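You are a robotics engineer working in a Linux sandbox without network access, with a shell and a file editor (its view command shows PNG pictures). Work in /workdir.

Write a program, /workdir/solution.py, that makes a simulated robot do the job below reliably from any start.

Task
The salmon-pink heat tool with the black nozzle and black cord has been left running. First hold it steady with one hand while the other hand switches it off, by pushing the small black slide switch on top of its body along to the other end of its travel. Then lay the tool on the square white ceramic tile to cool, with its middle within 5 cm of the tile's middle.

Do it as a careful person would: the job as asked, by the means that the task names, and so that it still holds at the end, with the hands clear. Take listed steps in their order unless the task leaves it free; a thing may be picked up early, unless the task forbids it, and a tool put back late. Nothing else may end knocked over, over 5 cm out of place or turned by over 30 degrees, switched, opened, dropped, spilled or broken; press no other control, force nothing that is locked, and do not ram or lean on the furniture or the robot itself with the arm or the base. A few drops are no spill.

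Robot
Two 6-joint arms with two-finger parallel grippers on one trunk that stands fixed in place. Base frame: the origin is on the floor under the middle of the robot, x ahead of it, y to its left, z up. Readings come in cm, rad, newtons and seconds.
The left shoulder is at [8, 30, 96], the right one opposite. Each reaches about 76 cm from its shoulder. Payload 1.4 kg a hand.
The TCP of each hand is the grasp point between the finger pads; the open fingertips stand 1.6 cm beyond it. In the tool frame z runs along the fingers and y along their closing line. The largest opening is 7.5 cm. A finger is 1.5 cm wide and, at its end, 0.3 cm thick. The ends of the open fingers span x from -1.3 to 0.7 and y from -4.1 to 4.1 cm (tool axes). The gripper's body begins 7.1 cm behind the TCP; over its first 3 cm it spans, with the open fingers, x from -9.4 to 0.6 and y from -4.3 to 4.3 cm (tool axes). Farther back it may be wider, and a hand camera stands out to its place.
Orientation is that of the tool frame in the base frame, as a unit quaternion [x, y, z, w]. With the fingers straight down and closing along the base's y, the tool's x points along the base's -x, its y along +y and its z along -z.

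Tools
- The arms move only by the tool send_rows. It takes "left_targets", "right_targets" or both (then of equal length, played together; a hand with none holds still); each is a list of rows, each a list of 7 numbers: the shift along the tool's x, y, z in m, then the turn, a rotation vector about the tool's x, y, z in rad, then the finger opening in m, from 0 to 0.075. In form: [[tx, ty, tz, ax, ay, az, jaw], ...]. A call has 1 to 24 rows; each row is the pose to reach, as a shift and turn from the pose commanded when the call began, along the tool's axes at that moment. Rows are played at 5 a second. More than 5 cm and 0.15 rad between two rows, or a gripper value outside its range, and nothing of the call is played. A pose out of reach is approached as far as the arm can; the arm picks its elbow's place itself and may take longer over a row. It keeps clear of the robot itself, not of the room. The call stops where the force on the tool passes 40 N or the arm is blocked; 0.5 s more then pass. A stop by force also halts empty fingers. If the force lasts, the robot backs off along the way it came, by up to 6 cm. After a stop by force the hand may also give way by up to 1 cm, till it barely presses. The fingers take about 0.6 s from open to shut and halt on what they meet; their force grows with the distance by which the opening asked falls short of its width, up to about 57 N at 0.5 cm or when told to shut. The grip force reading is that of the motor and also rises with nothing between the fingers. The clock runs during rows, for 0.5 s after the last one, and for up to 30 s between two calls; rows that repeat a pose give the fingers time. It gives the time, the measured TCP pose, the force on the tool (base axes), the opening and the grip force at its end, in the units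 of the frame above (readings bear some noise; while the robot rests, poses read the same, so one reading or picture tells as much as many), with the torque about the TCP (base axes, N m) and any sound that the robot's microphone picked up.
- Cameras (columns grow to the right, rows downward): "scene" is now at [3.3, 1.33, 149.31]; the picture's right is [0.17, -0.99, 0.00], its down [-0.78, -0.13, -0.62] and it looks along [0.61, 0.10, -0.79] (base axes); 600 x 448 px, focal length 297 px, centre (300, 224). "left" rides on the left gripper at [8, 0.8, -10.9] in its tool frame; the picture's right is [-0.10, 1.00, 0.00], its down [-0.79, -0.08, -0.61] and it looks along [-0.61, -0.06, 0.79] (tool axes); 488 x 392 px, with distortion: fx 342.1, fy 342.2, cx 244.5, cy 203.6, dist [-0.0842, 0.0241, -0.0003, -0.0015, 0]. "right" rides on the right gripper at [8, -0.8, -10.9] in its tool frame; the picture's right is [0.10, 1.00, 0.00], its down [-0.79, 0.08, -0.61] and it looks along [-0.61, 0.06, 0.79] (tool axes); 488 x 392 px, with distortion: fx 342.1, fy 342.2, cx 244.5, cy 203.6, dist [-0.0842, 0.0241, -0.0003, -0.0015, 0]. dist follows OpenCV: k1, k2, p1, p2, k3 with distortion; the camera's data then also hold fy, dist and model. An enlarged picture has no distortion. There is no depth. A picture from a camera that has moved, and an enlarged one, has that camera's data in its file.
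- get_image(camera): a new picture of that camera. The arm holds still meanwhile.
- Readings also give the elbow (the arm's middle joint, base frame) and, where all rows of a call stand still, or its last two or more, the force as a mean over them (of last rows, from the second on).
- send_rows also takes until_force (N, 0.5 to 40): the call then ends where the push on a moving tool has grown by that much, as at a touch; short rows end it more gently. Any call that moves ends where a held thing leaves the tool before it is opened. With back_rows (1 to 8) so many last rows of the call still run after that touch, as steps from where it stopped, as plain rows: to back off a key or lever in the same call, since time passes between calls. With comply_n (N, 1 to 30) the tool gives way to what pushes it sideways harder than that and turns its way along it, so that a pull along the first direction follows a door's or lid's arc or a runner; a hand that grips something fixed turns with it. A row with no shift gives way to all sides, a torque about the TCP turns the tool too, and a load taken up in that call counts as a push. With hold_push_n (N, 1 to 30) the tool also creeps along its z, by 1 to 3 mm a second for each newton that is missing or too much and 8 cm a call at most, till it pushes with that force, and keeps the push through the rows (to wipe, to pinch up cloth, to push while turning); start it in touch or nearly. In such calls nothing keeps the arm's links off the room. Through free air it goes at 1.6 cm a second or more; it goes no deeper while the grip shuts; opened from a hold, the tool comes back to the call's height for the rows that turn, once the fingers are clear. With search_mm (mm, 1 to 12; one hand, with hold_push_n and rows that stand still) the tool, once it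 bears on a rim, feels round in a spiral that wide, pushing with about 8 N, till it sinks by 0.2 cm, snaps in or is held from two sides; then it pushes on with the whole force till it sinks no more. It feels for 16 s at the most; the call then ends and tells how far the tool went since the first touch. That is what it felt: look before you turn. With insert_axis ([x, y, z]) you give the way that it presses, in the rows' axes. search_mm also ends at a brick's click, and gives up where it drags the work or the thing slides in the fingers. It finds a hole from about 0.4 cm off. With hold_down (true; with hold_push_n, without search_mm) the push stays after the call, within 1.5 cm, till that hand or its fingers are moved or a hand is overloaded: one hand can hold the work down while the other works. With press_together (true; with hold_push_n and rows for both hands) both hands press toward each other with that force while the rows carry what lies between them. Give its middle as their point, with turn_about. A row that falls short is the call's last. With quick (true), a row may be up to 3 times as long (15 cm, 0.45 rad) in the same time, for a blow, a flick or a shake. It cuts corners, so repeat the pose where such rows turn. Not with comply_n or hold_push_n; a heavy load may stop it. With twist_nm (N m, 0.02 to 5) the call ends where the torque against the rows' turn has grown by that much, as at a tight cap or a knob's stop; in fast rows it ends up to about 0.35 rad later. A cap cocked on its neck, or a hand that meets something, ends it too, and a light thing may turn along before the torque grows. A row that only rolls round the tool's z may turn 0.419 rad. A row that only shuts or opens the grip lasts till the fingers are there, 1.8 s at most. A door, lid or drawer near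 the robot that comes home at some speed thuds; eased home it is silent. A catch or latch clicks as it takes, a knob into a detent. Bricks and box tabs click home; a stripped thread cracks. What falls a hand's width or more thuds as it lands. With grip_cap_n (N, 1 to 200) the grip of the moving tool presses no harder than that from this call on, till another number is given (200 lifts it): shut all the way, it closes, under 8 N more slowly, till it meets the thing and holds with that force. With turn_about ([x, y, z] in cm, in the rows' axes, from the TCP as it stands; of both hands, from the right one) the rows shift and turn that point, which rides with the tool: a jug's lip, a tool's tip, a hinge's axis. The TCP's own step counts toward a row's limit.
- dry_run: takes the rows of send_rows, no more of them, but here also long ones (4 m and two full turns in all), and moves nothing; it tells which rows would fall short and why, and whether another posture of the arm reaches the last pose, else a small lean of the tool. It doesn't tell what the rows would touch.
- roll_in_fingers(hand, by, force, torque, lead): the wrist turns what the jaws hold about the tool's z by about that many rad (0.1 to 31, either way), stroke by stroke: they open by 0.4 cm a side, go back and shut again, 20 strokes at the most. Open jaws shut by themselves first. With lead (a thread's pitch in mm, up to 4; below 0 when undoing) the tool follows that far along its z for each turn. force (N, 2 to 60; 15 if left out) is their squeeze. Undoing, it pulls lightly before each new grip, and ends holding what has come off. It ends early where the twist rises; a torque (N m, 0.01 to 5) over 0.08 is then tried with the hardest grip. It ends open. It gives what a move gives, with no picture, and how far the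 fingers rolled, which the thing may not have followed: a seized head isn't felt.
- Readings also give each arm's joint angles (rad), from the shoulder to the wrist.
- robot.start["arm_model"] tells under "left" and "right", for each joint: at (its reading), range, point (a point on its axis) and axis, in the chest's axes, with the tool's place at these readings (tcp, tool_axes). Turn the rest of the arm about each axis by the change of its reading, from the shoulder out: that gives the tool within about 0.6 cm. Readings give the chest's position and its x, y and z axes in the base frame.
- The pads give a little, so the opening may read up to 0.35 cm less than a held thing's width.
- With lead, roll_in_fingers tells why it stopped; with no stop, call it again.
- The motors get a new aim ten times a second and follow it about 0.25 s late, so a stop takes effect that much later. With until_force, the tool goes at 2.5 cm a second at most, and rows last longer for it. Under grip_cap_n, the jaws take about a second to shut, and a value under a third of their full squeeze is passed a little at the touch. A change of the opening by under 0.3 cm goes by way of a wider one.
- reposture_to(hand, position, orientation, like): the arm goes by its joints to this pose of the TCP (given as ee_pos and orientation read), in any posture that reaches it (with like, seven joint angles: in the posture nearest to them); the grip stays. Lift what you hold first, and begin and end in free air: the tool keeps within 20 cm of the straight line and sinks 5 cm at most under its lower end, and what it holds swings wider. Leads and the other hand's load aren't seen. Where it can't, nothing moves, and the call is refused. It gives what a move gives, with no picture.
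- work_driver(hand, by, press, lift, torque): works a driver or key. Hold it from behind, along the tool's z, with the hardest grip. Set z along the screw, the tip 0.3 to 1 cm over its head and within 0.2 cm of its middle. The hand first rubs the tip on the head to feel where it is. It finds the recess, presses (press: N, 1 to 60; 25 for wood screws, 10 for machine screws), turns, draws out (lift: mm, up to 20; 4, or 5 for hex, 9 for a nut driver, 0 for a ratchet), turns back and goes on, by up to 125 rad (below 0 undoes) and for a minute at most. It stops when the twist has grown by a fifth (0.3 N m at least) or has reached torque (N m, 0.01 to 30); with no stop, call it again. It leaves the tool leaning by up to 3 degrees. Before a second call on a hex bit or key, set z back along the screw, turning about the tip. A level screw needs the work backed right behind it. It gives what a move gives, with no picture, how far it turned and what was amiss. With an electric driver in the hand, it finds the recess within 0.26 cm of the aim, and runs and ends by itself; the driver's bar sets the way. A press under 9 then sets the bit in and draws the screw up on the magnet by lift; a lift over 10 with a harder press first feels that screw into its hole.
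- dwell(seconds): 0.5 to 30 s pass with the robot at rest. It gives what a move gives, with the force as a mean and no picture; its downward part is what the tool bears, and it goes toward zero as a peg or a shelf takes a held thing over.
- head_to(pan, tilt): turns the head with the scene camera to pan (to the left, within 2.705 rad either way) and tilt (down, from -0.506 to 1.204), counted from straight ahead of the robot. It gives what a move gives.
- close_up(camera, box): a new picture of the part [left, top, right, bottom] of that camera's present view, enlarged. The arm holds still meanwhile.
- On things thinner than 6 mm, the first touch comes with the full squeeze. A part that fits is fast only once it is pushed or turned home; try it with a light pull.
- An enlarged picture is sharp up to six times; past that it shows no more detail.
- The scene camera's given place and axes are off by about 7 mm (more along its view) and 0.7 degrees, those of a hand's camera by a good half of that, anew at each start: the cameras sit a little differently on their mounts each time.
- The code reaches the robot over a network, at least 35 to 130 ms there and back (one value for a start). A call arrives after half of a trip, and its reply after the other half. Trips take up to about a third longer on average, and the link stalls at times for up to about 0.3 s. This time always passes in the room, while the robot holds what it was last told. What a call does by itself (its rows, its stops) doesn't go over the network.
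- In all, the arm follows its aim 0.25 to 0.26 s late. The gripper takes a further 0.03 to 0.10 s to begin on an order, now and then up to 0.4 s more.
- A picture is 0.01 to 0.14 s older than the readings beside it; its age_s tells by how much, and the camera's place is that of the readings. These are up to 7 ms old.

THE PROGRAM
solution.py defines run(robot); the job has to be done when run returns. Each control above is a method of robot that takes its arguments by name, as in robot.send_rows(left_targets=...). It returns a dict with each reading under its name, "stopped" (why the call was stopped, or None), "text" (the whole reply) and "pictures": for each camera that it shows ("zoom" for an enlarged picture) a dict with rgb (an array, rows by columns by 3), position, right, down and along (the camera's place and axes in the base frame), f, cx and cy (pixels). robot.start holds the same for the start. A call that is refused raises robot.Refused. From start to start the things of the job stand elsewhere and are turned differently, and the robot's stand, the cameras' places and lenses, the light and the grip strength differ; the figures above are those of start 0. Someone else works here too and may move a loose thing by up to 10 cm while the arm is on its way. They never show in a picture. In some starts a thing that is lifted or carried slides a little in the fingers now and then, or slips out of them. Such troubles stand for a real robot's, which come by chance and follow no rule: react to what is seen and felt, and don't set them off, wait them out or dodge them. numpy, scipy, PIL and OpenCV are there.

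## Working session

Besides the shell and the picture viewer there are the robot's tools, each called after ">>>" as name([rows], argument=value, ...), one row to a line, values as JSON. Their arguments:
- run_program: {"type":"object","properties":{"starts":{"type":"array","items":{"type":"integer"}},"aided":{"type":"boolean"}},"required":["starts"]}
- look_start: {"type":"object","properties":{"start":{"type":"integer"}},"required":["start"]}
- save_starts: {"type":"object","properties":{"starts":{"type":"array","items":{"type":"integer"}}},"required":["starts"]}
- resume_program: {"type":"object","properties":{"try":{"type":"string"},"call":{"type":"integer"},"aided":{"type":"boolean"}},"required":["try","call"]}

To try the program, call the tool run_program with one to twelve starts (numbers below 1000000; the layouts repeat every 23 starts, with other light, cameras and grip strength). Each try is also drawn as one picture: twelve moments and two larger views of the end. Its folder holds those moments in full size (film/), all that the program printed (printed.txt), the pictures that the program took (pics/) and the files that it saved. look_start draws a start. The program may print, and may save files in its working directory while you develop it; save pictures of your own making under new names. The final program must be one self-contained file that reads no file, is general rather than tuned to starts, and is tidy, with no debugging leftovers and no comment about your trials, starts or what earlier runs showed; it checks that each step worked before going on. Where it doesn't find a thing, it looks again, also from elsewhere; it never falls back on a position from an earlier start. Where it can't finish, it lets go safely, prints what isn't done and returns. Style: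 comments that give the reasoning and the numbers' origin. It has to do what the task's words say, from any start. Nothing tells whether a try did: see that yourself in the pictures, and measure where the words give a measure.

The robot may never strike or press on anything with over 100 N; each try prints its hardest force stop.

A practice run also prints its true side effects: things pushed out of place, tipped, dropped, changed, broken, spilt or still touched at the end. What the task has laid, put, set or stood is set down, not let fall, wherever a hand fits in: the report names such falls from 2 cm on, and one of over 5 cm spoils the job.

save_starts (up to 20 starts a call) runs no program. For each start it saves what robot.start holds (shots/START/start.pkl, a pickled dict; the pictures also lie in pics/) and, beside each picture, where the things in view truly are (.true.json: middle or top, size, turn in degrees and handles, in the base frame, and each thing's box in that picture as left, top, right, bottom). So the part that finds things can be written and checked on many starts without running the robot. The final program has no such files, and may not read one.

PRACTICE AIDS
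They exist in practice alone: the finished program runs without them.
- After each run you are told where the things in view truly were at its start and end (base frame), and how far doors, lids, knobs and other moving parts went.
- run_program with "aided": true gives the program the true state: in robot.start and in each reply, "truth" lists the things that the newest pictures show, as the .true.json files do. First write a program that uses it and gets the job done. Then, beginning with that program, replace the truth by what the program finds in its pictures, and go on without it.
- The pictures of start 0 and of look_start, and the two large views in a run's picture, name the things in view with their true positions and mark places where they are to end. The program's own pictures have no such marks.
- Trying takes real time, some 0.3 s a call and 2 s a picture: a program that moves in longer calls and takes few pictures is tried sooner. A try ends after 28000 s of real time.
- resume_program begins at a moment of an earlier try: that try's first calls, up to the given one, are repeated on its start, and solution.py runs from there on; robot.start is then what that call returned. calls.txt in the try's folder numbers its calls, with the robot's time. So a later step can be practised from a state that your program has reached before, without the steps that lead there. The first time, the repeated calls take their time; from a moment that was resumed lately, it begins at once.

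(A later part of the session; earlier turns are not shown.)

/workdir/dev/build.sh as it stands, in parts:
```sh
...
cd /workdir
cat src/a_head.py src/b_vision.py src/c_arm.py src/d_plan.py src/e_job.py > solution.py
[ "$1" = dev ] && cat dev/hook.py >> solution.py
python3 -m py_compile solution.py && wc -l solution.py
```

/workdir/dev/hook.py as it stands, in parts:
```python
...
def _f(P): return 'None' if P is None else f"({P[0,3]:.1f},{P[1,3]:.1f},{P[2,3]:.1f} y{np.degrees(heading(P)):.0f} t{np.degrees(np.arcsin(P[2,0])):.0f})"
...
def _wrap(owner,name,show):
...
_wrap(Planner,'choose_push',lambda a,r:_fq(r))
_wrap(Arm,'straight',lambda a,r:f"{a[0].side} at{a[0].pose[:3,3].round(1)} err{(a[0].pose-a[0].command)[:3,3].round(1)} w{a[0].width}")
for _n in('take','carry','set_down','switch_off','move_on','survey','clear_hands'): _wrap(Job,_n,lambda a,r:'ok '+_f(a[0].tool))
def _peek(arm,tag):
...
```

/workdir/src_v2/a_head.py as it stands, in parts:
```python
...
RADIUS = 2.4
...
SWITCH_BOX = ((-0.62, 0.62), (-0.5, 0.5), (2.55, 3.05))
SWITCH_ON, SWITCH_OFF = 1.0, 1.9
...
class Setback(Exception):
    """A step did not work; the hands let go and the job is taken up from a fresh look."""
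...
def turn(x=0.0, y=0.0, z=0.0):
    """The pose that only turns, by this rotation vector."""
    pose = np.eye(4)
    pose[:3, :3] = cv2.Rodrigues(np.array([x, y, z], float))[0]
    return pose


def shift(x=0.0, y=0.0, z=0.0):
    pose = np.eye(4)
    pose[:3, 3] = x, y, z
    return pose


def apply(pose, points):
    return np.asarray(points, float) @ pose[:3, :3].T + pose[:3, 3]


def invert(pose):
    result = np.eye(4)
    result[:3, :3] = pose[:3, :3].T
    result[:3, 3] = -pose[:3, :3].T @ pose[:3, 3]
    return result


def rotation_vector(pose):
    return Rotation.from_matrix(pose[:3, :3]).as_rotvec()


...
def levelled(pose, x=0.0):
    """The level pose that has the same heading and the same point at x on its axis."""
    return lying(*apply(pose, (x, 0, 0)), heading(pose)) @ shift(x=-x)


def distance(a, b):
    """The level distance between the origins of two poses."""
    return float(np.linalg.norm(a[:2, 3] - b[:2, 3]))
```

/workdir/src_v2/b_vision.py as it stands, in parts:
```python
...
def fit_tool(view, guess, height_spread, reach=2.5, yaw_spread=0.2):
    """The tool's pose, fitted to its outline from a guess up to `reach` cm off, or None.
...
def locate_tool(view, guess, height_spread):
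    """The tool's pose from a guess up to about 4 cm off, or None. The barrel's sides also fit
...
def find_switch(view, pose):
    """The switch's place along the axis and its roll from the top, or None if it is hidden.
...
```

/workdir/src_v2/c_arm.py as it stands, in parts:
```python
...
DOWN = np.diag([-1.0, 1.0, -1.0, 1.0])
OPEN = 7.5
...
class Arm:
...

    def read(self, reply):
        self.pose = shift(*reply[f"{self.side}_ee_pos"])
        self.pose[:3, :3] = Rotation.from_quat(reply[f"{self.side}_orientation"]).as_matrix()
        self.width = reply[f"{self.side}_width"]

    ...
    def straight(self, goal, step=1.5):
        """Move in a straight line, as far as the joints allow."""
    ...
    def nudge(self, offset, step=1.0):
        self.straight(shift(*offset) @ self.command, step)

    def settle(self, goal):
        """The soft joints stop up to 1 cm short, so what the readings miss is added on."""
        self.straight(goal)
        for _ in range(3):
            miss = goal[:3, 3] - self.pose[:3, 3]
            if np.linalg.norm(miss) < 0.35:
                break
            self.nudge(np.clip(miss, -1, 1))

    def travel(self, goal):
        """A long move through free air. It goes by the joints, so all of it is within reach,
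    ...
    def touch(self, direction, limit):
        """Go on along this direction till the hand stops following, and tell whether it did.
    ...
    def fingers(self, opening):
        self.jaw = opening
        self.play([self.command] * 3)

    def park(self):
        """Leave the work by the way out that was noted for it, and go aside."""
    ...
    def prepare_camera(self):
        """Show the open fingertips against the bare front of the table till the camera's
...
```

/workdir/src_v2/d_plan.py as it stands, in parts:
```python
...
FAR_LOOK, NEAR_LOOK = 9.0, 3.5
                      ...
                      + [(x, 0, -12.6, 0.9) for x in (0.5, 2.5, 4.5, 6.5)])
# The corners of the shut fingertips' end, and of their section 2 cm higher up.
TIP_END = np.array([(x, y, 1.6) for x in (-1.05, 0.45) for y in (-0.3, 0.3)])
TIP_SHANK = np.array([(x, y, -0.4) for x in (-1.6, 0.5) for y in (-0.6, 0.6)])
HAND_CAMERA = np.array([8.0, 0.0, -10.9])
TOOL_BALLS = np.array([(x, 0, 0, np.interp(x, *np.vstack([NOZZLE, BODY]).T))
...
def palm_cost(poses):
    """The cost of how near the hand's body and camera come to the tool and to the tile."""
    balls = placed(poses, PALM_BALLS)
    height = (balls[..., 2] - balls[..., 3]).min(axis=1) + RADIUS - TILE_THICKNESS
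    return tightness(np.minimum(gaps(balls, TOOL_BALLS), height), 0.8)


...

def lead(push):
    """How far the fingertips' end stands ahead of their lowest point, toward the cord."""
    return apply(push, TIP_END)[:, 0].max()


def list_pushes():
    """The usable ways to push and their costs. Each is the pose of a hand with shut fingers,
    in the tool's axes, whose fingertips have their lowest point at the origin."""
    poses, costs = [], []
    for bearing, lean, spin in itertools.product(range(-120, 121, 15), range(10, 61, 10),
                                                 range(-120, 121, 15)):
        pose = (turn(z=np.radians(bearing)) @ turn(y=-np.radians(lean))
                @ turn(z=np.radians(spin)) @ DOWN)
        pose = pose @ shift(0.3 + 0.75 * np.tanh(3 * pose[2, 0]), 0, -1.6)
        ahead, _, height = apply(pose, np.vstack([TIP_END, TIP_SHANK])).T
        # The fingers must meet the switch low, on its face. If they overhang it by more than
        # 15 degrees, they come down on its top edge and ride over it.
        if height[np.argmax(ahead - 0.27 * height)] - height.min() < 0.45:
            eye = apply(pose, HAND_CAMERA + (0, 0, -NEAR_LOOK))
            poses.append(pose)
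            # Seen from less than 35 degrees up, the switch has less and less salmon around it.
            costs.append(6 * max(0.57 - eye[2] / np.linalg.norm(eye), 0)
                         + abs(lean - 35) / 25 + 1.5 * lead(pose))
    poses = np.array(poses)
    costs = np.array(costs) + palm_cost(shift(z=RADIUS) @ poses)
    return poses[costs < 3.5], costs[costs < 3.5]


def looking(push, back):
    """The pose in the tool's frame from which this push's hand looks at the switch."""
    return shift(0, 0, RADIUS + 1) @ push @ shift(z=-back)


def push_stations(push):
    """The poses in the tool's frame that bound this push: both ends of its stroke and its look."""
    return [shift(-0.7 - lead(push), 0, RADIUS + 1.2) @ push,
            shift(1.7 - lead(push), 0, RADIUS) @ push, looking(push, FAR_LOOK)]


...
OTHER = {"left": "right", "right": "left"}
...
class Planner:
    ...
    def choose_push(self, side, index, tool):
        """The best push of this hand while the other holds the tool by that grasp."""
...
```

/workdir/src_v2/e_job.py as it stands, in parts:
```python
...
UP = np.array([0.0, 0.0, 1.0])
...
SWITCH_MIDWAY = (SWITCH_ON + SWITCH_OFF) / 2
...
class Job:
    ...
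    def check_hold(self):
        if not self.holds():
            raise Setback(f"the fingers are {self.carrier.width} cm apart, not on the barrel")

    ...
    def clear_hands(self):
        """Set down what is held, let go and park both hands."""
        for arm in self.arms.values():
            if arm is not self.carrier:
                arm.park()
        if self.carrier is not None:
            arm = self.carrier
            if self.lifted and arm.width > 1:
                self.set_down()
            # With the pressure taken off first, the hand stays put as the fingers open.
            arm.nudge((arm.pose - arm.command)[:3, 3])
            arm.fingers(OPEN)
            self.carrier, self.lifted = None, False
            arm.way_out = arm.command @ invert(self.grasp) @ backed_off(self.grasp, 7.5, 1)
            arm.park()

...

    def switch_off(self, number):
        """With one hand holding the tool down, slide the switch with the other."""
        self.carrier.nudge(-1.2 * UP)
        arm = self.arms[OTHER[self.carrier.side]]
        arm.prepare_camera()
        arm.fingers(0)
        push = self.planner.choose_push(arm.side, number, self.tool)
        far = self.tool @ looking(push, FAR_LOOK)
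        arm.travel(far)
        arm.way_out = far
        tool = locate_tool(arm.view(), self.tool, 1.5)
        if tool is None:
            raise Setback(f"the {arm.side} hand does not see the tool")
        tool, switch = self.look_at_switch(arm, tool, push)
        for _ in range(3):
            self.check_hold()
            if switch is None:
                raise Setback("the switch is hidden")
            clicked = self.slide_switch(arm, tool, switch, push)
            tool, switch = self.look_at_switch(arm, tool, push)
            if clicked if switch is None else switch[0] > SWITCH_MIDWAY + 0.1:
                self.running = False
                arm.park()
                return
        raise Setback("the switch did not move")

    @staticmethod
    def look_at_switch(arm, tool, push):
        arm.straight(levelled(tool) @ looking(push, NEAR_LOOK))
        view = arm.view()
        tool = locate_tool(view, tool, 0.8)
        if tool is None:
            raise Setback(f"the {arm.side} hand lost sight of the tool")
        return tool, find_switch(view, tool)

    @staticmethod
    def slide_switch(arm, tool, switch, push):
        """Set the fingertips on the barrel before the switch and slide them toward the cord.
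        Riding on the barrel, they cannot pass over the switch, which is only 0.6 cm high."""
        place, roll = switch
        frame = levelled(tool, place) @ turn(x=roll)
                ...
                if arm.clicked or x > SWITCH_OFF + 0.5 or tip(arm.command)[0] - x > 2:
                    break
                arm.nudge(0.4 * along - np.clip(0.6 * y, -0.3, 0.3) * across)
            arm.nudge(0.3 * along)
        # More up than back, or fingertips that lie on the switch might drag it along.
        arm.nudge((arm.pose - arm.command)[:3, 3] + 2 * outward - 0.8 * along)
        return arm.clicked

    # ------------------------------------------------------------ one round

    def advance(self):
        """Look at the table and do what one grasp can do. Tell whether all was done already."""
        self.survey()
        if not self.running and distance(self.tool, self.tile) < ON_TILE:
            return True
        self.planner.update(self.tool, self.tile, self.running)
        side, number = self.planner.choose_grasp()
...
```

```bash
cd /workdir; python3 - <<'EOF'
import re
p='src/d_plan.py'; s=open(p).read()
old=s[s.index("# The corners of the shut fingertips' end"):s.index("HAND_CAMERA =")]
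new='''# Points on the shut fingertips, which are 1.5 x 0.6 cm at their end and 2.1 x 1.2 cm at 2 cm up.
TIP_POINTS = np.array([(x, side * (0.3 + 0.15 * up), 1.6 - up) for up in np.linspace(0, 2, 21)
                       for x in np.linspace(-1.05 - 0.3 * up, 0.45, 16) for side in (-1, 1)])
'''
s=s.replace(old,new)
old=s[s.index("def lead(push):"):s.index("def looking(push, back):")]
new='''def list_pushes():
    """The usable ways to push and their costs. Each is the pose of a hand with shut fingers in
    the tool's axes. The origin is at the foot of the face with which they meet the switch."""
    poses, costs = [], []
    for bearing, lean, spin in itertools.product(range(-120, 121, 15), range(10, 61, 10),
                                                 range(-120, 121, 15)):
        pose = (turn(z=np.radians(bearing)) @ turn(y=-np.radians(lean))
                @ turn(z=np.radians(spin)) @ DOWN)
        ahead, aside, height = apply(pose, TIP_POINTS).T
        low = height < height.min() + 0.45
        # The fingers must meet the switch low, on its face. If they overhang it by more than
        # 15 degrees, they come down on its top edge and ride over it.
        if low[np.argmax(ahead - 0.27 * height)]:
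            pose = shift(-ahead[low].max(), -aside[low].mean(), -height.min()) @ pose
            eye = apply(pose, HAND_CAMERA + (0, 0, -NEAR_LOOK))
            poses.append(pose)
            # Seen from less than 35 degrees up, the switch has less and less salmon around it.
            # The wider the face, the more the aim may be off.
            costs.append(6 * max(0.57 - eye[2] / np.linalg.norm(eye), 0) + abs(lean - 35) / 25
                         + 1.7 - np.ptp(aside[low]))
    poses = np.array(poses)
    costs = np.array(costs) + palm_cost(shift(z=RADIUS) @ poses)
    return poses[costs < 3.5], costs[costs < 3.5]


'''
s=s.replace(old,new)
s=s.replace('''    return [shift(-0.7 - lead(push), 0, RADIUS + 1.2) @ push,
            shift(1.7 - lead(push), 0, RADIUS) @ push, looking(push, FAR_LOOK)]''','''    return [shift(-0.7, 0, RADIUS + 1.2) @ push, shift(1.7, 0, RADIUS) @ push,
            looking(push, FAR_LOOK)]''')
open(p,'w').write(s)
EOF
cd dev; OMP_NUM_THREADS=1 python3 tp.py
```

```text
389 759 87 5.310842752456665
0 (64,15,82) tile(62,-9,38) | l[C x6 l35 r-20] s2.3 W(58,12,82) <b-45 l40 s-90> gap2.5/3.0/6.7 s0.0 c0.2 ->(62,-9,120) s0.0 cord0.1 off0 4.6
1 (54,18,35) tile(69,-4,93) | l[N x6 l10 r-20] s0.0 W(48,12,35) <b45 l40 s-90> gap2.5/3.2/5.2 s0.0 c0.1 ->stay s0.0 cord0.0 | r[N x-2 l50 r-10] s0.0 ->(69,-4,40) s0.4 cord0.2 off0 6.2
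2 (55,9,0) tile(54,-9,72) | l[N x6 l30 r-20] s0.0 Wstay <b45 l50 s-105> gap1.9/1.9/5.5 s-0.0 c0.4 ->(53,-8,30) s2.1 cord0.2 off2 3.2
3 (56,14,-1) tile(64,-12,-32) | l[N x6 l30 r-20] s0.0 Wstay <b45 l50 s-105> gap1.9/1.9/5.5 s-0.0 c0.4 ->(50,8,-1) s0.0 cord0.0 | r[N x-2 l35 r0] s0.0 ->(64,-12,20) s0.0 cord0.0 off0 7.5
4 (52,17,-160) tile(45,-7,-16) | r[C x6 l45 r-10] s0.0 Wstay <b75 l40 s60> gap2.5/2.6/7.1 s0.3 c0.7 ->(45,-7,-90) s0.0 cord1.8 off0 2.2
5 (58,20,-1) tile(49,-7,172) | l[N x6 l30 r-20] s0.0 W(54,20,-1) <b45 l50 s-105> gap1.9/1.9/5.5 s-0.0 c0.4 ->(49,-7,20) s0.0 cord0.0 off0 5.2
6 (66,14,122) tile(68,-9,-147) | l[C x6 l50 r10] s0.0 Wstay <b-90 l60 s-105> gap2.5/3.7/7.3 s1.3 c1.1 ->(68,-9,150) s0.9 cord0.0 off0 3.0
7 (60,16,49) tile(59,-10,111) | l[N x6 l15 r-20] s0.0 W(48,10,49) <b45 l50 s-105> gap2.5/3.4/5.6 s0.0 c0.4 ->stay s0.0 cord0.0 | r[N x2 l35 r0] s0.0 ->(59,-10,50) s0.0 cord0.4 off0 5.6
8 (57,8,77) tile(52,-16,-123) | l[C x6 l35 r-20] s0.0 Wstay <b-30 l40 s-90> gap2.5/3.4/7.6 s0.0 c0.1 ->(52,-16,90) s0.0 cord0.0 off0 4.7
9 (60,17,31) tile(48,-11,-120) | l[N x6 l25 r-20] s0.0 W(54,11,31) <b45 l50 s-120> gap2.4/2.4/5.2 s0.0 c0.6 ->(48,-11,50) s0.8 cord0.0 off0 5.4
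10 (45,1,-95) tile(59,-15,168) | r[C x6 l35 r-0] s0.0 Wstay <b30 l40 s90> gap2.5/3.5/7.6 s0.0 c0.1 ->(59,-15,-100) s0.0 cord0.2 off0 1.8
11 (62,10,131) tile(58,-13,-112) | l[C x6 l40 r-0] s0.0 Wstay <b-75 l60 s-105> gap2.5/3.9/6.8 s0.0 c1.5 ->(58,-13,150) s0.0 cord2.5 off0 2.8
12 (57,24,-18) tile(68,-3,-13) | l[N x6 l30 r-20] s1.4 W(57,18,-3) <b45 l50 s-105> gap1.9/1.9/5.5 s-0.0 c0.4 ->(51,12,-3) s0.0 cord0.0 | r[N x-2 l50 r0] s0.0 ->(68,-3,10) s0.0 cord0.0 off0 6.6
13 (63,8,-178) tile(49,-15,176) | r[C x6 l45 r-10] s0.0 W(60,8,-163) <b90 l60 s105> gap2.5/3.8/6.9 s0.0 c1.1 ->(49,-15,-100) s0.0 cord2.6 off0 3.1
14 (46,15,166) tile(52,-9,166) | l[C x6 l35 r10] s0.0 Wstay <b-75 l50 s-105> gap2.5/3.2/6.5 s0.0 c1.2 ->(52,-9,-160) s0.0 cord4.3 off0 1.7
15 (53,14,-173) tile(68,-8,-170) | r[C x6 l45 r-10] s0.0 Wstay <b90 l60 s105> gap2.5/3.8/6.9 s0.0 c1.1 ->(68,-8,-150) s0.0 cord0.0 off0 2.3
16 (56,25,-45) tile(67,4,149) | l[N x2 l20 r0] s0.0 ->(47,25,-45) s0.0 cord0.0 | l[N x6 l10 r-10] s0.0 W(47,22,-30) <b75 l50 s105> gap2.5/2.5/6.0 s0.0 c1.2 ->stay s0.0 cord0.1 | l[N x-2 l45 r10] s0.0 ->(67,4,-30) s0.4 cord0.0 off0 7.6
17 (54,12,83) tile(45,-17,-155) | l[C x6 l30 r-0] s0.0 Wstay <b-30 l40 s-90> gap2.5/2.6/6.6 s0.0 c0.1 ->(45,-17,100) s0.0 cord0.1 off0 4.5
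18 (53,21,-178) tile(57,-13,-81) | r[C x6 l50 r-20] s0.0 Wstay <b105 l40 s75> gap2.4/2.9/6.0 s0.0 c1.0 ->(57,-13,-120) s0.0 cord0.5 off0 2.9
19 (61,16,-79) tile(57,-8,141) | l[N x2 l35 r10] s0.0 ->(52,16,-79) s0.0 cord0.0 | r[C x6 l35 r20] s0.0 Wstay <b30 l40 s90> gap2.5/3.4/7.7 s0.0 c0.1 ->(57,-8,-70) s0.0 cord0.1 off0 5.0
20 (55,15,58) tile(57,-15,92) | l[N x6 l-15 r-20] s0.6 W(52,15,58) <b0 l40 s-90> gap2.5/3.0/5.7 s0.0 c0.2 ->(56,-14,80) s3.1 cord0.0 off1 4.9
21 (55,15,32) tile(52,-12,128) | l[N x6 l10 r-20] s0.0 W(49,12,32) <b45 l40 s-90> gap2.5/3.2/5.2 s0.0 c0.1 ->(52,-12,70) s2.2 cord0.2 off0 3.9
22 (64,14,141) tile(48,-10,169) | l[C x6 l35 r20] s0.1 W(62,12,141) <b-90 l60 s-105> gap2.5/3.5/7.0 s0.0 c1.1 ->(48,-10,-140) s0.1 cord12.9 off0 3.6
```

```bash
cd /workdir; python3 - <<'EOF'
p='src/e_job.py'; s=open(p).read()
old=s[s.index("    def switch_off(self, number):"):s.index("    # ------------------------------------------------------------ one round")]
new='''    def switch_off(self, number):
        """With one hand holding the tool down, slide the switch with the other."""
        self.carrier.nudge(-1.2 * UP)
        arm = self.arms[OTHER[self.carrier.side]]
        arm.prepare_camera()
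        arm.fingers(0)
        push = self.planner.choose_push(arm.side, number, self.tool)
        far = self.tool @ looking(push, FAR_LOOK)
        arm.travel(far)
        arm.way_out = far
        tool = locate_tool(arm.view(), self.tool, 2)
        if tool is None:
            raise Setback(f"the {arm.side} hand does not see the tool")
        tool, switch = self.look_at_switch(arm, tool, push)
        for _ in range(3):
            self.check_hold()
            if switch is None:
                raise Setback("the switch is hidden")
            arm.clicked = False
            track = self.land_fingertips(arm, tool, switch, push)
            if track is not None:
                self.slide_fingertips(arm, track, tool @ push, push)
            tool, switch = self.look_at_switch(arm, tool, push)
            if arm.clicked if switch is None else switch[0] > SWITCH_MIDWAY + 0.1:
                self.running = False
                arm.park()
                return
        raise Setback("the switch did not move")

    @staticmethod
    def look_at_switch(arm, tool, push):
        arm.straight(levelled(tool) @ looking(push, NEAR_LOOK))
        view = arm.view()
        tool = locate_tool(view, tool, 2)
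        if tool is None:
            raise Setback(f"the {arm.side} hand lost sight of the tool")
        return levelled(tool), find_switch(view, tool)

    @staticmethod
    def land_fingertips(arm, tool, switch, push):
        """Set the fingertips on the barrel 1.1 cm before the switch. Return the tool's pose,
        rolled till the switch is on top, or None with the fingertips lifted again."""
        place, roll = switch
        spot = np.array([place + SWITCH_BOX[0][0] - 1.1, 0, RADIUS])
        track = tool @ turn(x=roll)
        outward = track[:3, 2]
        aim = track @ shift(*spot) @ shift(z=1.4) @ turn(x=-roll) @ push
        for _ in range(3):
            arm.settle(aim)
            # The first 2 cm take up the joints' friction, which would pass for a touch.
            arm.nudge(-2 * outward, step=0.5)
            touched = arm.touch(-outward, 2.5)
            view = arm.view()
            seen = fit_tool(view, tool, 2, reach=1.5)
            track = track if seen is None else levelled(seen) @ turn(x=roll)
            # One picture is unsure about distance. But the fingertips lie on the barrel now,
            # just where the line of sight through them meets it.
            tip = (arm.pose @ invert(push))[:3, 3]
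            sight = apply(invert(track), np.linspace(view.origin, 2 * tip - view.origin, 1000))
            landed = sight[np.maximum(np.hypot(*sight[:, 1:].T), RADIUS).argmin()]
            miss = (spot - landed) * (1, 1, 0)
            # With 0.4 cm to one side, half of the switch's face is still met.
            if touched and abs(miss[1]) < 0.4 and miss[0] > -0.9:
                return shift(*tip - apply(track, landed)) @ track
            arm.relax()
            arm.nudge(3 * outward)
            aim = shift(*track[:3, :3] @ np.clip(miss, -1.2, 1.2)) @ aim
        return None

    def slide_fingertips(self, arm, track, attitude, push):
        """Slide the fingertips toward the cord till the switch clicks, and lift them. Riding on
        the barrel, they cannot pass over the switch, which is only 0.6 cm high."""
        along, across, outward = track[:3, :3].T
        self.carrier.read(arm.reply)
        held_at = self.carrier.pose
        for _ in range(20):
            # The holding hand gives a little, and the tool with it.
            self.carrier.read(arm.reply)
            now = shift(*(self.carrier.pose - held_at)[:3, 3]) @ track
            x, y, _ = (invert(now) @ arm.pose @ invert(push))[:3, 3]
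            # Where the arm is softest, 5.5 cm of lag are 7 N; 3 N go into friction alone.
            if arm.clicked or x > SWITCH_OFF + 0.4 or (arm.command - arm.pose)[:3, 3] @ along > 5.5:
                break
            # The wrist bends by several degrees under the push. Taking that back keeps the
            # hands apart.
            arm.straight(shift(*0.5 * along - np.clip(0.6 * y, -0.3, 0.3) * across) @ arm.command
                         @ turn(*0.6 * rotation_vector(invert(arm.pose) @ attitude)))
        arm.nudge(0.3 * along)
        # More up than back, or fingertips that lie on the switch might drag it along.
        arm.relax()
        arm.nudge(3 * outward - 0.8 * along)

'''
s=s.replace(old,new)
s=s.replace('''            arm.nudge((arm.pose - arm.command)[:3, 3])
            arm.fingers(OPEN)''','''            arm.relax()
            arm.fingers(OPEN)''')
open(p,'w').write(s)
p='src/c_arm.py'; s=open(p).read()
s=s.replace('''    def read(self, reply):
''','''    def read(self, reply):
        self.reply = reply
''')
s=s.replace('''    def settle(self, goal):''','''    def relax(self):
        """Ask for the pose that the hand is in, so that it presses on nothing."""
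        self.straight(self.pose)

    def settle(self, goal):''')
open(p,'w').write(s)
p='dev/hook.py'; s=open(p).read()
s=s.replace("for _n in('take'","_wrap(Job,'land_fingertips',lambda a,r:_f(r)+('' if r is None else ' tip%s'%(invert(r)@a[0].pose@invert(a[3]))[:3,3].round(2)))\nfor _n in('take'")
s=s.replace("err{(a[0].pose-a[0].command)[:3,3].round(1)} w","err{(a[0].pose-a[0].command)[:3,3].round(1)} {np.degrees(np.linalg.norm(rotation_vector(invert(a[0].pose)@a[0].command))):.0f}deg w")
open(p,'w').write(s)
EOF
dev/build.sh dev
```

```text
1326 solution.py
```

>>> run_program(starts=[4,16,13], aided=true)

```text
start 4: the program ran to its end; ended at 99 s after 74 calls; force stops 0; side effects: none; picture: runs/013_start4/film.png
truly, at the start (base frame, cm): craft heat tool middle [51.8, 17.1, 78.4], turned -160.0 degrees; drying tile top [44.9, -6.8, 76.7], turned -16.0 degrees; printed box card middle [54.3, 33.0, 76.2], turned -108.0 degrees; pale paper offcut middle [58.2, 28.8, 76.0], its own corners [[58.2, 30.7, 76.0], [57.3, 27.6, 76.0], [58.3, 27.2, 76.0], [58.9, 29.8, 76.0]], 100% lying open; kraft paper offcut middle [59.0, 29.0, 76.0], its own corners [[58.4, 30.8, 76.0], [57.9, 27.5, 76.0], [59.8, 27.1, 76.0], [60.1, 30.6, 76.0]], 100% lying open; white paper sliver middle [59.4, 31.1, 76.2], its own corners [[58.7, 31.5, 76.3], [58.4, 31.2, 76.3], [60.2, 30.5, 76.2], [60.3, 31.0, 76.2]], 100% lying open; kraft paper offcut middle [59.4, 32.5, 76.2], its own corners [[58.5, 33.3, 76.2], [58.7, 32.5, 76.2], [60.2, 31.1, 76.2], [60.2, 32.9, 76.2]], 100% lying open; ceramic drying tile middle [44.9, -6.8, 76.3], turned -16.0 degrees; dyed paper strip middle [63.9, 39.4, 76.5], its own corners [[60.6, 37.4, 76.7], [61.6, 35.9, 76.9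], [67.3, 41.5, 76.2], [67.3, 41.5, 76.2]], 100% lying open; red painted card middle [67.7, 31.7, 77.0], turned -4.0 degrees; wide paper strip middle [66.8, 40.2, 76.2], its own corners [[58.6, 43.1, 76.2], [58.1, 40.0, 76.2], [75.3, 37.4, 76.2], [75.2, 40.4, 76.2]], 100% lying open; dyed paper sheet middle [69.4, 27.3, 77.0], its own corners [[63.9, 28.5, 76.5], [65.5, 23.4, 76.5], [75.0, 26.2, 77.6], [73.2, 31.1, 77.5]], 100% lying open; dyed paper strip middle [67.3, 41.6, 76.3], its own corners [[69.0, 44.9, 76.2], [64.2, 39.3, 76.5], [65.4, 38.1, 76.5], [70.4, 44.0, 76.2]], 100% lying open; glue bottle middle [66.6, 48.5, 78.1], turned 143.0 degrees; grey craft mat middle [65.0, 55.0, 76.1], turned -90.0 degrees; red tape runner middle [76.9, 27.0, 76.6], turned -90.0 degrees
truly, at the end (base frame, cm): craft heat tool middle [44.3, -5.9, 79.2], turned -91.0 degrees; heat tool switch middle [44.2, -7.7, 81.9], slid to 0.0 (shut 0.0, open 0.9); drying tile top [44.9, -6.8, 76.7], turned -16.0 degrees; printed box card middle [54.3, 33.0, 76.2], turned -108.0 degrees; pale paper offcut middle [58.2, 28.8, 76.0], its own corners [[58.2, 30.7, 76.0], [57.3, 27.6, 76.0], [58.3, 27.2, 76.0], [58.9, 29.8, 76.0]], 100% lying open; ceramic drying tile middle [44.9, -6.8, 76.3], turned -16.0 degrees; kraft paper offcut middle [59.0, 29.0, 76.0], its own corners [[58.4, 30.8, 76.0], [57.9, 27.5, 76.0], [59.8, 27.1, 76.0], [60.1, 30.6, 76.0]], 100% lying open; dyed paper strip middle [63.9, 39.4, 76.5], its own corners [[60.6, 37.4, 76.7], [61.6, 35.9, 76.9], [67.3, 41.5, 76.2], [67.3, 41.5, 76.2]], 100% lying open; dyed paper strip middle [65.9, 42.1, 76.3], its own corners [[60.6, 40.4, 76.2], [61.2, 39.2, 76.3], [71.1, 43.5, 76.4], [70.7, 45.1, 76.3]], 100% lying open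; glue bottle middle [66.6, 48.5, 78.1], turned 143.0 degrees; wide paper strip middle [66.8, 40.2, 76.2], its own corners [[58.6, 43.1, 76.2], [58.1, 40.0, 76.2], [75.3, 37.4, 76.2], [75.2, 40.4, 76.2]], 100% lying open; grey craft mat middle [65.0, 55.0, 76.1], turned -90.0 degrees; dyed paper strip middle [67.3, 41.6, 76.3], its own corners [[69.0, 44.9, 76.2], [64.2, 39.3, 76.5], [65.4, 38.1, 76.5], [70.4, 44.0, 76.2]], 100% lying open; bread tile middle [63.8, 60.8, 76.2], turned -91.0 degrees; red painted card middle [67.7, 31.7, 77.0], turned -4.0 degrees; dyed paper strip middle [69.6, 42.0, 76.2], its own corners [[71.7, 46.1, 76.2], [66.1, 38.9, 76.2], [67.6, 37.8, 76.2], [73.0, 45.2, 76.2]], 100% lying open
truly, parts that move: heat tool switch slides from 0 (shut) to 9 (open) mm: 9 at the start, -0 to 9 on the way, 0 at the end; inner tile right flap turns from 180 (shut) to 0 (open) degrees: 28.1 at the start, 28.1 to 28.1 on the way, 28.1 at the end
The right hand takes the tool.
The tool is switched off.
Done: the heat tool is off and lies on the tile.

start 16: the program ran to its end; ended at 288 s after 194 calls; force stops 0; side effects: none; picture: runs/013_start16/film.png
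truly, at the start (base frame, cm): craft heat tool middle [56.1, 25.0, 78.4], turned -45.0 degrees; heat tool switch middle [56.7, 24.4, 81.2], slid to 0.9 (shut 0.0, open 0.9); drying tile top [66.9, 3.5, 76.7], turned 149.0 degrees; printed box card middle [59.3, 43.0, 76.2], turned -108.0 degrees; pale paper offcut middle [63.2, 38.8, 76.0], its own corners [[63.2, 40.7, 76.0], [62.3, 37.6, 76.0], [63.3, 37.2, 76.0], [63.9, 39.8, 76.0]], 100% lying open; kraft paper offcut middle [64.0, 39.0, 76.0], its own corners [[63.4, 40.8, 76.0], [62.9, 37.5, 76.0], [64.8, 37.1, 76.0], [65.1, 40.6, 76.0]], 100% lying open; red painted card middle [72.7, 41.7, 77.0], turned -4.0 degrees; dyed paper sheet middle [74.4, 37.3, 77.0], its own corners [[68.9, 38.5, 76.5], [70.5, 33.4, 76.5], [80.0, 36.2, 77.6], [78.2, 41.1, 77.5]], 100% lying open; wide paper strip middle [71.8, 50.2, 76.2], its own corners [[63.6, 53.1, 76.2], [63.1, 50.0, 76.2], [80.3, 47.4, 76.2], [80.2, 50.4, 76.2]], 100% lying open; ceramic drying tile middle [66.9, 3.5, 76.3], turned 149.0 degrees; dyed paper strip middle [70.9, 52.1, 76.3], its own corners [[65.6, 50.4, 76.2], [66.2, 49.2, 76.3], [76.1, 53.5, 76.4], [75.7, 55.1, 76.3]], 100% lying open; red tape runner middle [81.9, 37.0, 76.6], turned -90.0 degrees; glue bottle middle [71.6, 58.5, 78.1], turned 143.0 degrees
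truly, at the end (base frame, cm): craft heat tool middle [67.7, 3.3, 79.2], turned -29.0 degrees; heat tool switch middle [69.3, 2.4, 81.9], slid to 0.0 (shut 0.0, open 0.9); drying tile top [66.9, 3.5, 76.7], turned 149.0 degrees; printed box card middle [59.3, 43.0, 76.2], turned -108.0 degrees; dyed paper strip middle [68.9, 49.4, 76.5], its own corners [[65.6, 47.4, 76.7], [66.6, 45.9, 76.9], [72.3, 51.5, 76.2], [72.3, 51.5, 76.2]], 100% lying open
truly, parts that move: heat tool switch slides from 0 (shut) to 9 (open) mm: 9 at the start, -0 to 9 on the way, 0 at the end
The left hand takes the tool.
The left hand takes the tool.
Setback: the right arm stopped: out of reach.
The left hand takes the tool.
Setback: the right arm stopped: out of reach.
The left hand takes the tool.
The tool is switched off.
The left hand takes the tool.
Done: the heat tool is off and lies on the tile.

start 13: the program ran to its end; ended at 133 s after 96 calls; force stops 0; side effects: none; picture: runs/013_start13/film.png
truly, at the start (base frame, cm): craft heat tool middle [62.7, 8.2, 78.4], turned -178.0 degrees; drying tile top [49.4, -14.7, 76.7], turned 176.0 degrees; printed box card middle [54.3, 33.0, 76.2], turned -108.0 degrees; ceramic drying tile middle [49.4, -14.7, 76.3], turned 176.0 degrees; pale paper offcut middle [58.2, 28.8, 76.0], its own corners [[58.2, 30.7, 76.0], [57.3, 27.6, 76.0], [58.3, 27.2, 76.0], [58.9, 29.8, 76.0]], 100% lying open; kraft paper offcut middle [59.0, 29.0, 76.0], its own corners [[58.4, 30.8, 76.0], [57.9, 27.5, 76.0], [59.8, 27.1, 76.0], [60.1, 30.6, 76.0]], 100% lying open; white paper sliver middle [59.4, 31.1, 76.2], its own corners [[58.7, 31.5, 76.3], [58.4, 31.2, 76.3], [60.2, 30.5, 76.2], [60.3, 31.0, 76.2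]], 100% lying open; kraft paper offcut middle [59.4, 32.5, 76.2], its own corners [[58.5, 33.3, 76.2], [58.7, 32.5, 76.2], [60.2, 31.1, 76.2], [60.2, 32.9, 76.2]], 100% lying open; dyed paper strip middle [63.9, 39.4, 76.5], its own corners [[60.6, 37.4, 76.7], [61.6, 35.9, 76.9], [67.3, 41.5, 76.2], [67.3, 41.5, 76.2]], 100% lying open; red painted card middle [67.7, 31.7, 77.0], turned -4.0 degrees; wide paper strip middle [66.8, 40.2, 76.2], its own corners [[58.6, 43.1, 76.2], [58.1, 40.0, 76.2], [75.3, 37.4, 76.2], [75.2, 40.4, 76.2]], 100% lying open; dyed paper sheet middle [69.4, 27.3, 77.0], its own corners [[63.9, 28.5, 76.5], [65.5, 23.4, 76.5], [75.0, 26.2, 77.6], [73.2, 31.1, 77.5]], 100% lying open; glue bottle middle [66.6, 48.5, 78.1], turned 143.0 degrees; grey craft mat middle [65.0, 55.0, 76.1], turned -90.0 degrees; red tape runner middle [76.9, 27.0, 76.6], turned -90.0 degrees; bent metal straw middle [75.3, 49.3, 91.3], turned -70.0 degrees
truly, at the end (base frame, cm): craft heat tool middle [50.0, -14.8, 79.2], turned -98.0 degrees; heat tool switch middle [49.7, -16.6, 81.9], slid to 0.0 (shut 0.0, open 0.9); drying tile top [49.4, -14.7, 76.7], turned 176.0 degrees; printed box card middle [54.3, 33.0, 76.2], turned -108.0 degrees; ceramic drying tile middle [49.4, -14.7, 76.3], turned 176.0 degrees; dyed paper strip middle [63.9, 39.4, 76.5], its own corners [[60.6, 37.4, 76.7], [61.6, 35.9, 76.9], [67.3, 41.5, 76.2], [67.3, 41.5, 76.2]], 100% lying open; dyed paper strip middle [65.9, 42.1, 76.3], its own corners [[60.6, 40.4, 76.2], [61.2, 39.2, 76.3], [71.1, 43.5, 76.4], [70.7, 45.1, 76.3]], 100% lying open; glue bottle middle [66.6, 48.5, 78.1], turned 143.0 degrees; wide paper strip middle [66.8, 40.2, 76.2], its own corners [[58.6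, 43.1, 76.2], [58.1, 40.0, 76.2], [75.3, 37.4, 76.2], [75.2, 40.4, 76.2]], 100% lying open; grey craft mat middle [65.0, 55.0, 76.1], turned -90.0 degrees; dyed paper strip middle [67.3, 41.6, 76.3], its own corners [[69.0, 44.9, 76.2], [64.2, 39.3, 76.5], [65.4, 38.1, 76.5], [70.4, 44.0, 76.2]], 100% lying open; bread tile middle [63.8, 60.8, 76.2], turned -91.0 degrees; red painted card middle [67.7, 31.7, 77.0], turned -4.0 degrees; dyed paper strip middle [69.6, 42.0, 76.2], its own corners [[71.7, 46.1, 76.2], [66.1, 38.9, 76.2], [67.6, 37.8, 76.2], [73.0, 45.2, 76.2]], 100% lying open; bent metal straw middle [75.3, 49.3, 91.3], turned -70.0 degrees; inner tile top flap middle [67.4, 60.8, 76.5], turned to 34.1 degrees (shut 180.0, open 0.0)
truly, parts that move: inner tile top flap turns from 180 (shut) to 0 (open) degrees: 34.1 at the start, 34.1 to 34.1 on the way, 34.1 at the end; heat tool switch slides from 0 (shut) to 9 (open) mm: 9 at the start, -0 to 9 on the way, 0 at the end
The right hand takes the tool.
Setback: the right arm stopped: stopped in row 13 (right hand): the held thing left the tool; the commanded pose is now the measured one.
The right hand takes the tool.
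The tool is switched off.
Done: the heat tool is off and lies on the tile.
```

```bash
cd /workdir; for s in 4 13; do echo == $s; grep -v "^[0-9]*s pic\|find_tile\|mount" runs/013_start$s/debug.txt | cut -c1-170; done
```

```text
== 4
11s clear_hands ok None
12s locate_tool (53.4,17.6,78.4 y-161 t-1) mm0.006
12s find_switch (1.0, -1)
12s survey ok (53.4,17.6,78.4 y-161 t0)
12s choose_grasp right[C x6 l45 r-10]
22s locate_tool (51.7,17.9,79.0 y-161 t-0) mm0.012
24s straight right at[45.2 14.8 83.4] err[-0.1 -0.2  0.5] 1deg w7.49
26s straight right at[45.8 15.6 79.9] err[-0.2 -0.1  0.4] 0deg w7.49
27s straight right at[46.  15.8 79.4] err[-0.2 -0.2  0.4] 0deg w7.49
28s take ok (51.7,17.8,78.9 y-161 t0)
28s choose_place ('None', True)
28s move_on ok (51.7,17.8,78.9 y-161 t0)
31s straight right at[46.3 16.  79.4] err[0.1 0.1 1.6] 1deg w4.83
33s choose_push <b90 l60 s105>
37s locate_tool (52.5,17.2,78.2 y-164 t-2) mm0.005
39s straight left at[51.9 21.1 85. ] err[-0.1  0.2  0.4] 1deg w0.0
39s locate_tool (52.2,17.1,78.4 y-163 t-3) mm0.008
39s find_switch (1.08, 2)
41s straight left at[53.4 18.4 84.4] err[0.3 0.1 0.9] 1deg w0.0
42s straight left at[53.1 18.4 83.4] err[0.2 0.2 0.8] 1deg w0.0
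44s straight left at[53.1 18.3 81.8] err[0.3 0.2 1.2] 1deg w0.0
45s straight left at[53.2 18.2 81.7] err[0.4 0.1 1.6] 2deg w0.0
45s land_fingertips (52.5,16.9,78.1 y-164 t0) tip[-0.57 -0.2   2.38]
46s straight left at[53.2 18.1 81.7] err[0.8 0.3 1.6] 3deg w0.0
47s straight left at[53.2 18.1 81.7] err[1.3 0.4 1.6] 4deg w0.0
48s straight left at[53.2 18.  81.8] err[1.7 0.6 1.6] 5deg w0.0
49s straight left at[53.  18.  81.8] err[2.  0.7 1.6] 6deg w0.0
50s straight left at[53.  18.  81.8] err[2.5 0.9 1.6] 7deg w0.0
51s straight left at[52.6 17.8 81.8] err[2.5 0.9 1.7] 7deg w0.0
52s straight left at[52.1 17.6 81.9] err[2.5 0.9 1.8] 7deg w0.0
53s straight left at[51.8 17.6 81.9] err[2.7 1.  1.8] 7deg w0.0
54s straight left at[51.7 17.5 81.9] err[3.  1.1 1.8] 8deg w0.0
55s 42 send_rows None ['heard: click']
55s straight left at[51.  17.3 82. ] err[2.8 1.  1.8] 8deg w0.0
56s straight left at[51.  17.3 82. ] err[3.1 1.1 1.8] 8deg w0.0
58s straight left at[51.2 17.4 82.1] err[0.2 0.1 0.1] 1deg w0.0
60s straight left at[51.5 17.7 84.1] err[-0.3  0.  -0.9] 1deg w0.0
61s straight left at[51.6 20.8 85. ] err[-0.1 -0.1  0.2] 0deg w0.0
61s locate_tool (52.3,17.5,78.4 y-163 t-2) mm0.007
61s find_switch (2.12, 3)
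63s straight left at[49.1 25.9 87.3] err[-0.3 -0.1 -0.9] 1deg w0.0
69s switch_off ok (51.7,17.8,78.9 y-161 t0)
69s choose_place ('(43.9,-6.0,79.1 y-90 t0)', False)
72s straight right at[44.9 14.3 80.4] err[-1.2 -1.5 -3.4] 5deg w4.83
74s straight right at[43.8  8.7 82.4] err[-1.3 -1.  -2.7] 5deg w4.83
76s straight right at[43.5  2.9 82.8] err[-1.1 -0.9 -2.3] 5deg w4.83
78s straight right at[43.3 -2.5 82.8] err[-1.  -0.7 -2. ] 4deg w4.83
80s straight right at[43.3 -7.6 83.5] err[-0.8 -0.6 -1. ] 3deg w4.83
82s straight right at[ 43.5 -12.6  83. ] err[-0.5 -0.6 -0.7] 2deg w4.83
82s carry ok (43.9,-6.0,79.1 y-90 t0)
85s straight right at[ 44.3 -11.9  80.3] err[-0.  -0.2  0.7] 1deg w4.83
86s straight right at[ 44.4 -11.7  80.2] err[ 0.1 -0.   1.1] 1deg w4.83
86s set_down ok (44.3,-5.7,79.7 y-90 t0)
86s move_on ok (44.3,-5.7,79.7 y-90 t0)
87s straight right at[ 44.4 -11.7  80.2] err[ 0.  -0.   0.1] 0deg w4.83
87s peek before open
88s peek after open
90s straight right at[ 45.2 -12.7  86.8] err[-0.4  0.  -0.8] 1deg w7.49
97s clear_hands ok (44.3,-5.7,79.7 y-90 t0)
98s locate_tool (43.9,-5.2,78.7 y-93 t1) mm0.006
98s find_switch (2.04, 1)
98s survey ok (43.6,-5.2,79.1 y-93 t0)
== 13
11s clear_hands ok None
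12s locate_tool (63.6,8.8,78.2 y-178 t0) mm0.014
12s find_switch (1.04, 0)
12s survey ok (63.4,8.8,78.4 y-178 t0)
12s choose_grasp right[C x6 l45 r-10]
23s locate_tool (62.9,8.2,77.9 y-179 t2) mm0.006
25s straight right at[55.6  7.5 82.6] err[-0.3  0.1  0.5] 1deg w7.5
26s straight right at[56.8  7.8 79.2] err[-0.3  0.   0.5] 0deg w7.5
27s straight right at[57.2  7.8 78.6] err[-0.2  0.1  0.4] 0deg w7.5
28s take ok (63.1,8.0,78.2 y-179 t0)
28s choose_place ('(63.1,8.0,78.2 y-149 t0)', True)
32s straight right at[55.8  6.8 79.4] err[-1.3 -1.  -3.7] 5deg w4.86
36s 21 send_rows stopped in row 13 (right hand): the held thing left the tool; the commanded pose is now the measured one []
36s straight SETBACK the right arm stopped: stopped in row 13 (right hand): the held thing left the tool; the commanded pose is now the measured one
36s carry SETBACK the right arm stopped: stopped in row 13 (right hand): the held thing left the tool; the commanded pose is now the measured one
36s move_on SETBACK the right arm stopped: stopped in row 13 (right hand): the held thing left the tool; the commanded pose is now the measured one
37s straight right at[57.5  4.7 83.2] err[0. 0. 0.] 0deg w0.0
41s straight right at[57.4  3.1 89.2] err[-0.1 -0.1 -1.3] 1deg w7.45
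47s clear_hands ok (63.1,8.0,78.2 y-149 t0)
48s locate_tool (61.1,7.2,78.2 y-153 t0) mm0.013
48s find_switch (1.04, 0)
48s survey ok (60.9,7.2,78.4 y-153 t0)
48s choose_grasp right[C x6 l45 r-10]
58s locate_tool (60.8,7.2,78.2 y-155 t1) mm0.009
60s straight right at[55.   3.3 82.7] err[ 0.2 -0.3  0.4] 0deg w7.45
61s straight right at[55.5  4.5 79.2] err[ 0.  -0.2  0.3] 0deg w7.45
62s straight right at[55.6  4.7 79. ] err[ 0.2 -0.1  0.5] 0deg w7.45
64s take ok (60.8,7.3,78.3 y-155 t0)
64s choose_place ('None', True)
64s move_on ok (60.8,7.3,78.3 y-155 t0)
67s straight right at[55.9  4.9 79. ] err[0.5 0.1 1.7] 1deg w4.84
69s choose_push <b90 l60 s105>
75s locate_tool (61.5,7.2,79.3 y-156 t-1) mm0.013
77s straight left at[60.2 11.  86. ] err[-0.2  0.1  0.2] 1deg w0.0
77s locate_tool (61.2,7.0,79.4 y-155 t-2) mm0.010
77s find_switch (1.16, 4)
78s straight left at[61.4  8.5 84.7] err[-0.4  0.1  0.2] 1deg w0.0
80s straight left at[61.8  8.4 84.5] err[-0.3  0.1  0.2] 1deg w0.0
81s straight left at[61.9  8.2 82.8] err[-0.3  0.1  0.5] 1deg w0.0
82s straight left at[62.1  8.2 82.6] err[-0.1  0.   0.9] 1deg w0.0
82s land_fingertips (61.5,6.6,79.0 y-155 t0) tip[-0.64 -0.29  2.38]
83s straight left at[62.2  8.  82.6] err[0.3 0.3 0.8] 2deg w0.0
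84s straight left at[62.2  7.9 82.7] err[0.7 0.4 0.9] 3deg w0.0
85s straight left at[62.1  7.9 82.8] err[1.2 0.6 1. ] 4deg w0.0
86s straight left at[62.1  7.9 82.7] err[1.6 0.8 0.9] 4deg w0.0
87s straight left at[61.8  7.7 82.8] err[1.7 0.9 1. ] 5deg w0.0
88s straight left at[61.6  7.6 82.8] err[2. 1. 1.] 5deg w0.0
89s straight left at[61.1  7.4 82.9] err[2.  0.9 1.1] 5deg w0.0
90s straight left at[60.7  7.2 83. ] err[2.  1.  1.1] 5deg w0.0
91s straight left at[60.5  7.1 83. ] err[2.3 1.1 1.2] 6deg w0.0
92s 65 send_rows None ['heard: click']
92s straight left at[60.   6.9 83. ] err[2.2 1.  1.2] 6deg w0.0
93s straight left at[60.   6.9 83. ] err[2.5 1.2 1.2] 6deg w0.0
94s straight left at[60.1  7.1 83.1] err[0.1 0.2 0.1] 1deg w0.0
96s straight left at[60.1  7.4 84.3] err[-0.5  0.  -1.7] 2deg w0.0
97s straight left at[60.1 10.6 84.7] err[ 0.  -0.  -1.1] 1deg w0.0
97s locate_tool (61.3,7.3,79.6 y-155 t-2) mm0.009
97s find_switch (2.12, 4)
99s straight left at[57.6 15.2 86.4] err[-0.  -0.  -1.1] 1deg w0.0
106s switch_off ok (60.8,7.3,78.3 y-155 t0)
106s choose_place ('(49.5,-14.8,79.1 y-100 t0)', False)
109s straight right at[54.2  3.6 80. ] err[-1.3 -1.1 -3.2] 5deg w4.84
111s straight right at[52.2 -2.9 82. ] err[-1.2 -0.8 -2.6] 5deg w4.84
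113s straight right at[50.8 -9.2 82.6] err[-0.8 -0.7 -2. ] 4deg w4.84
115s straight right at[ 49.3 -15.4  82.9] err[-0.7 -0.6 -1.5] 3deg w4.82
117s straight right at[ 48.4 -21.1  83.3] err[-0.2 -0.4 -0.8] 2deg w4.82
117s carry ok (49.5,-14.8,79.1 y-100 t0)
119s straight right at[ 49.1 -20.6  80.5] err[ 0.5 -0.2  0.9] 1deg w4.82
120s straight right at[ 49.2 -20.4  80.4] err[0.6 0.1 1.3] 2deg w4.82
120s set_down ok (50.1,-14.5,79.9 y-100 t0)
120s move_on ok (50.1,-14.5,79.9 y-100 t0)
121s straight right at[ 49.2 -20.4  80.5] err[ 0.1 -0.   0. ] 0deg w4.82
121s peek before open
123s peek after open
125s straight right at[ 49.9 -21.5  87. ] err[-0.2  0.2 -0.8] 1deg w7.5
131s clear_hands ok (50.1,-14.5,79.9 y-100 t0)
132s locate_tool (50.6,-15.0,78.5 y-99 t2) mm0.018
132s find_switch (2.0, -1)
132s survey ok (50.2,-14.8,79.1 y-99 t0)
```

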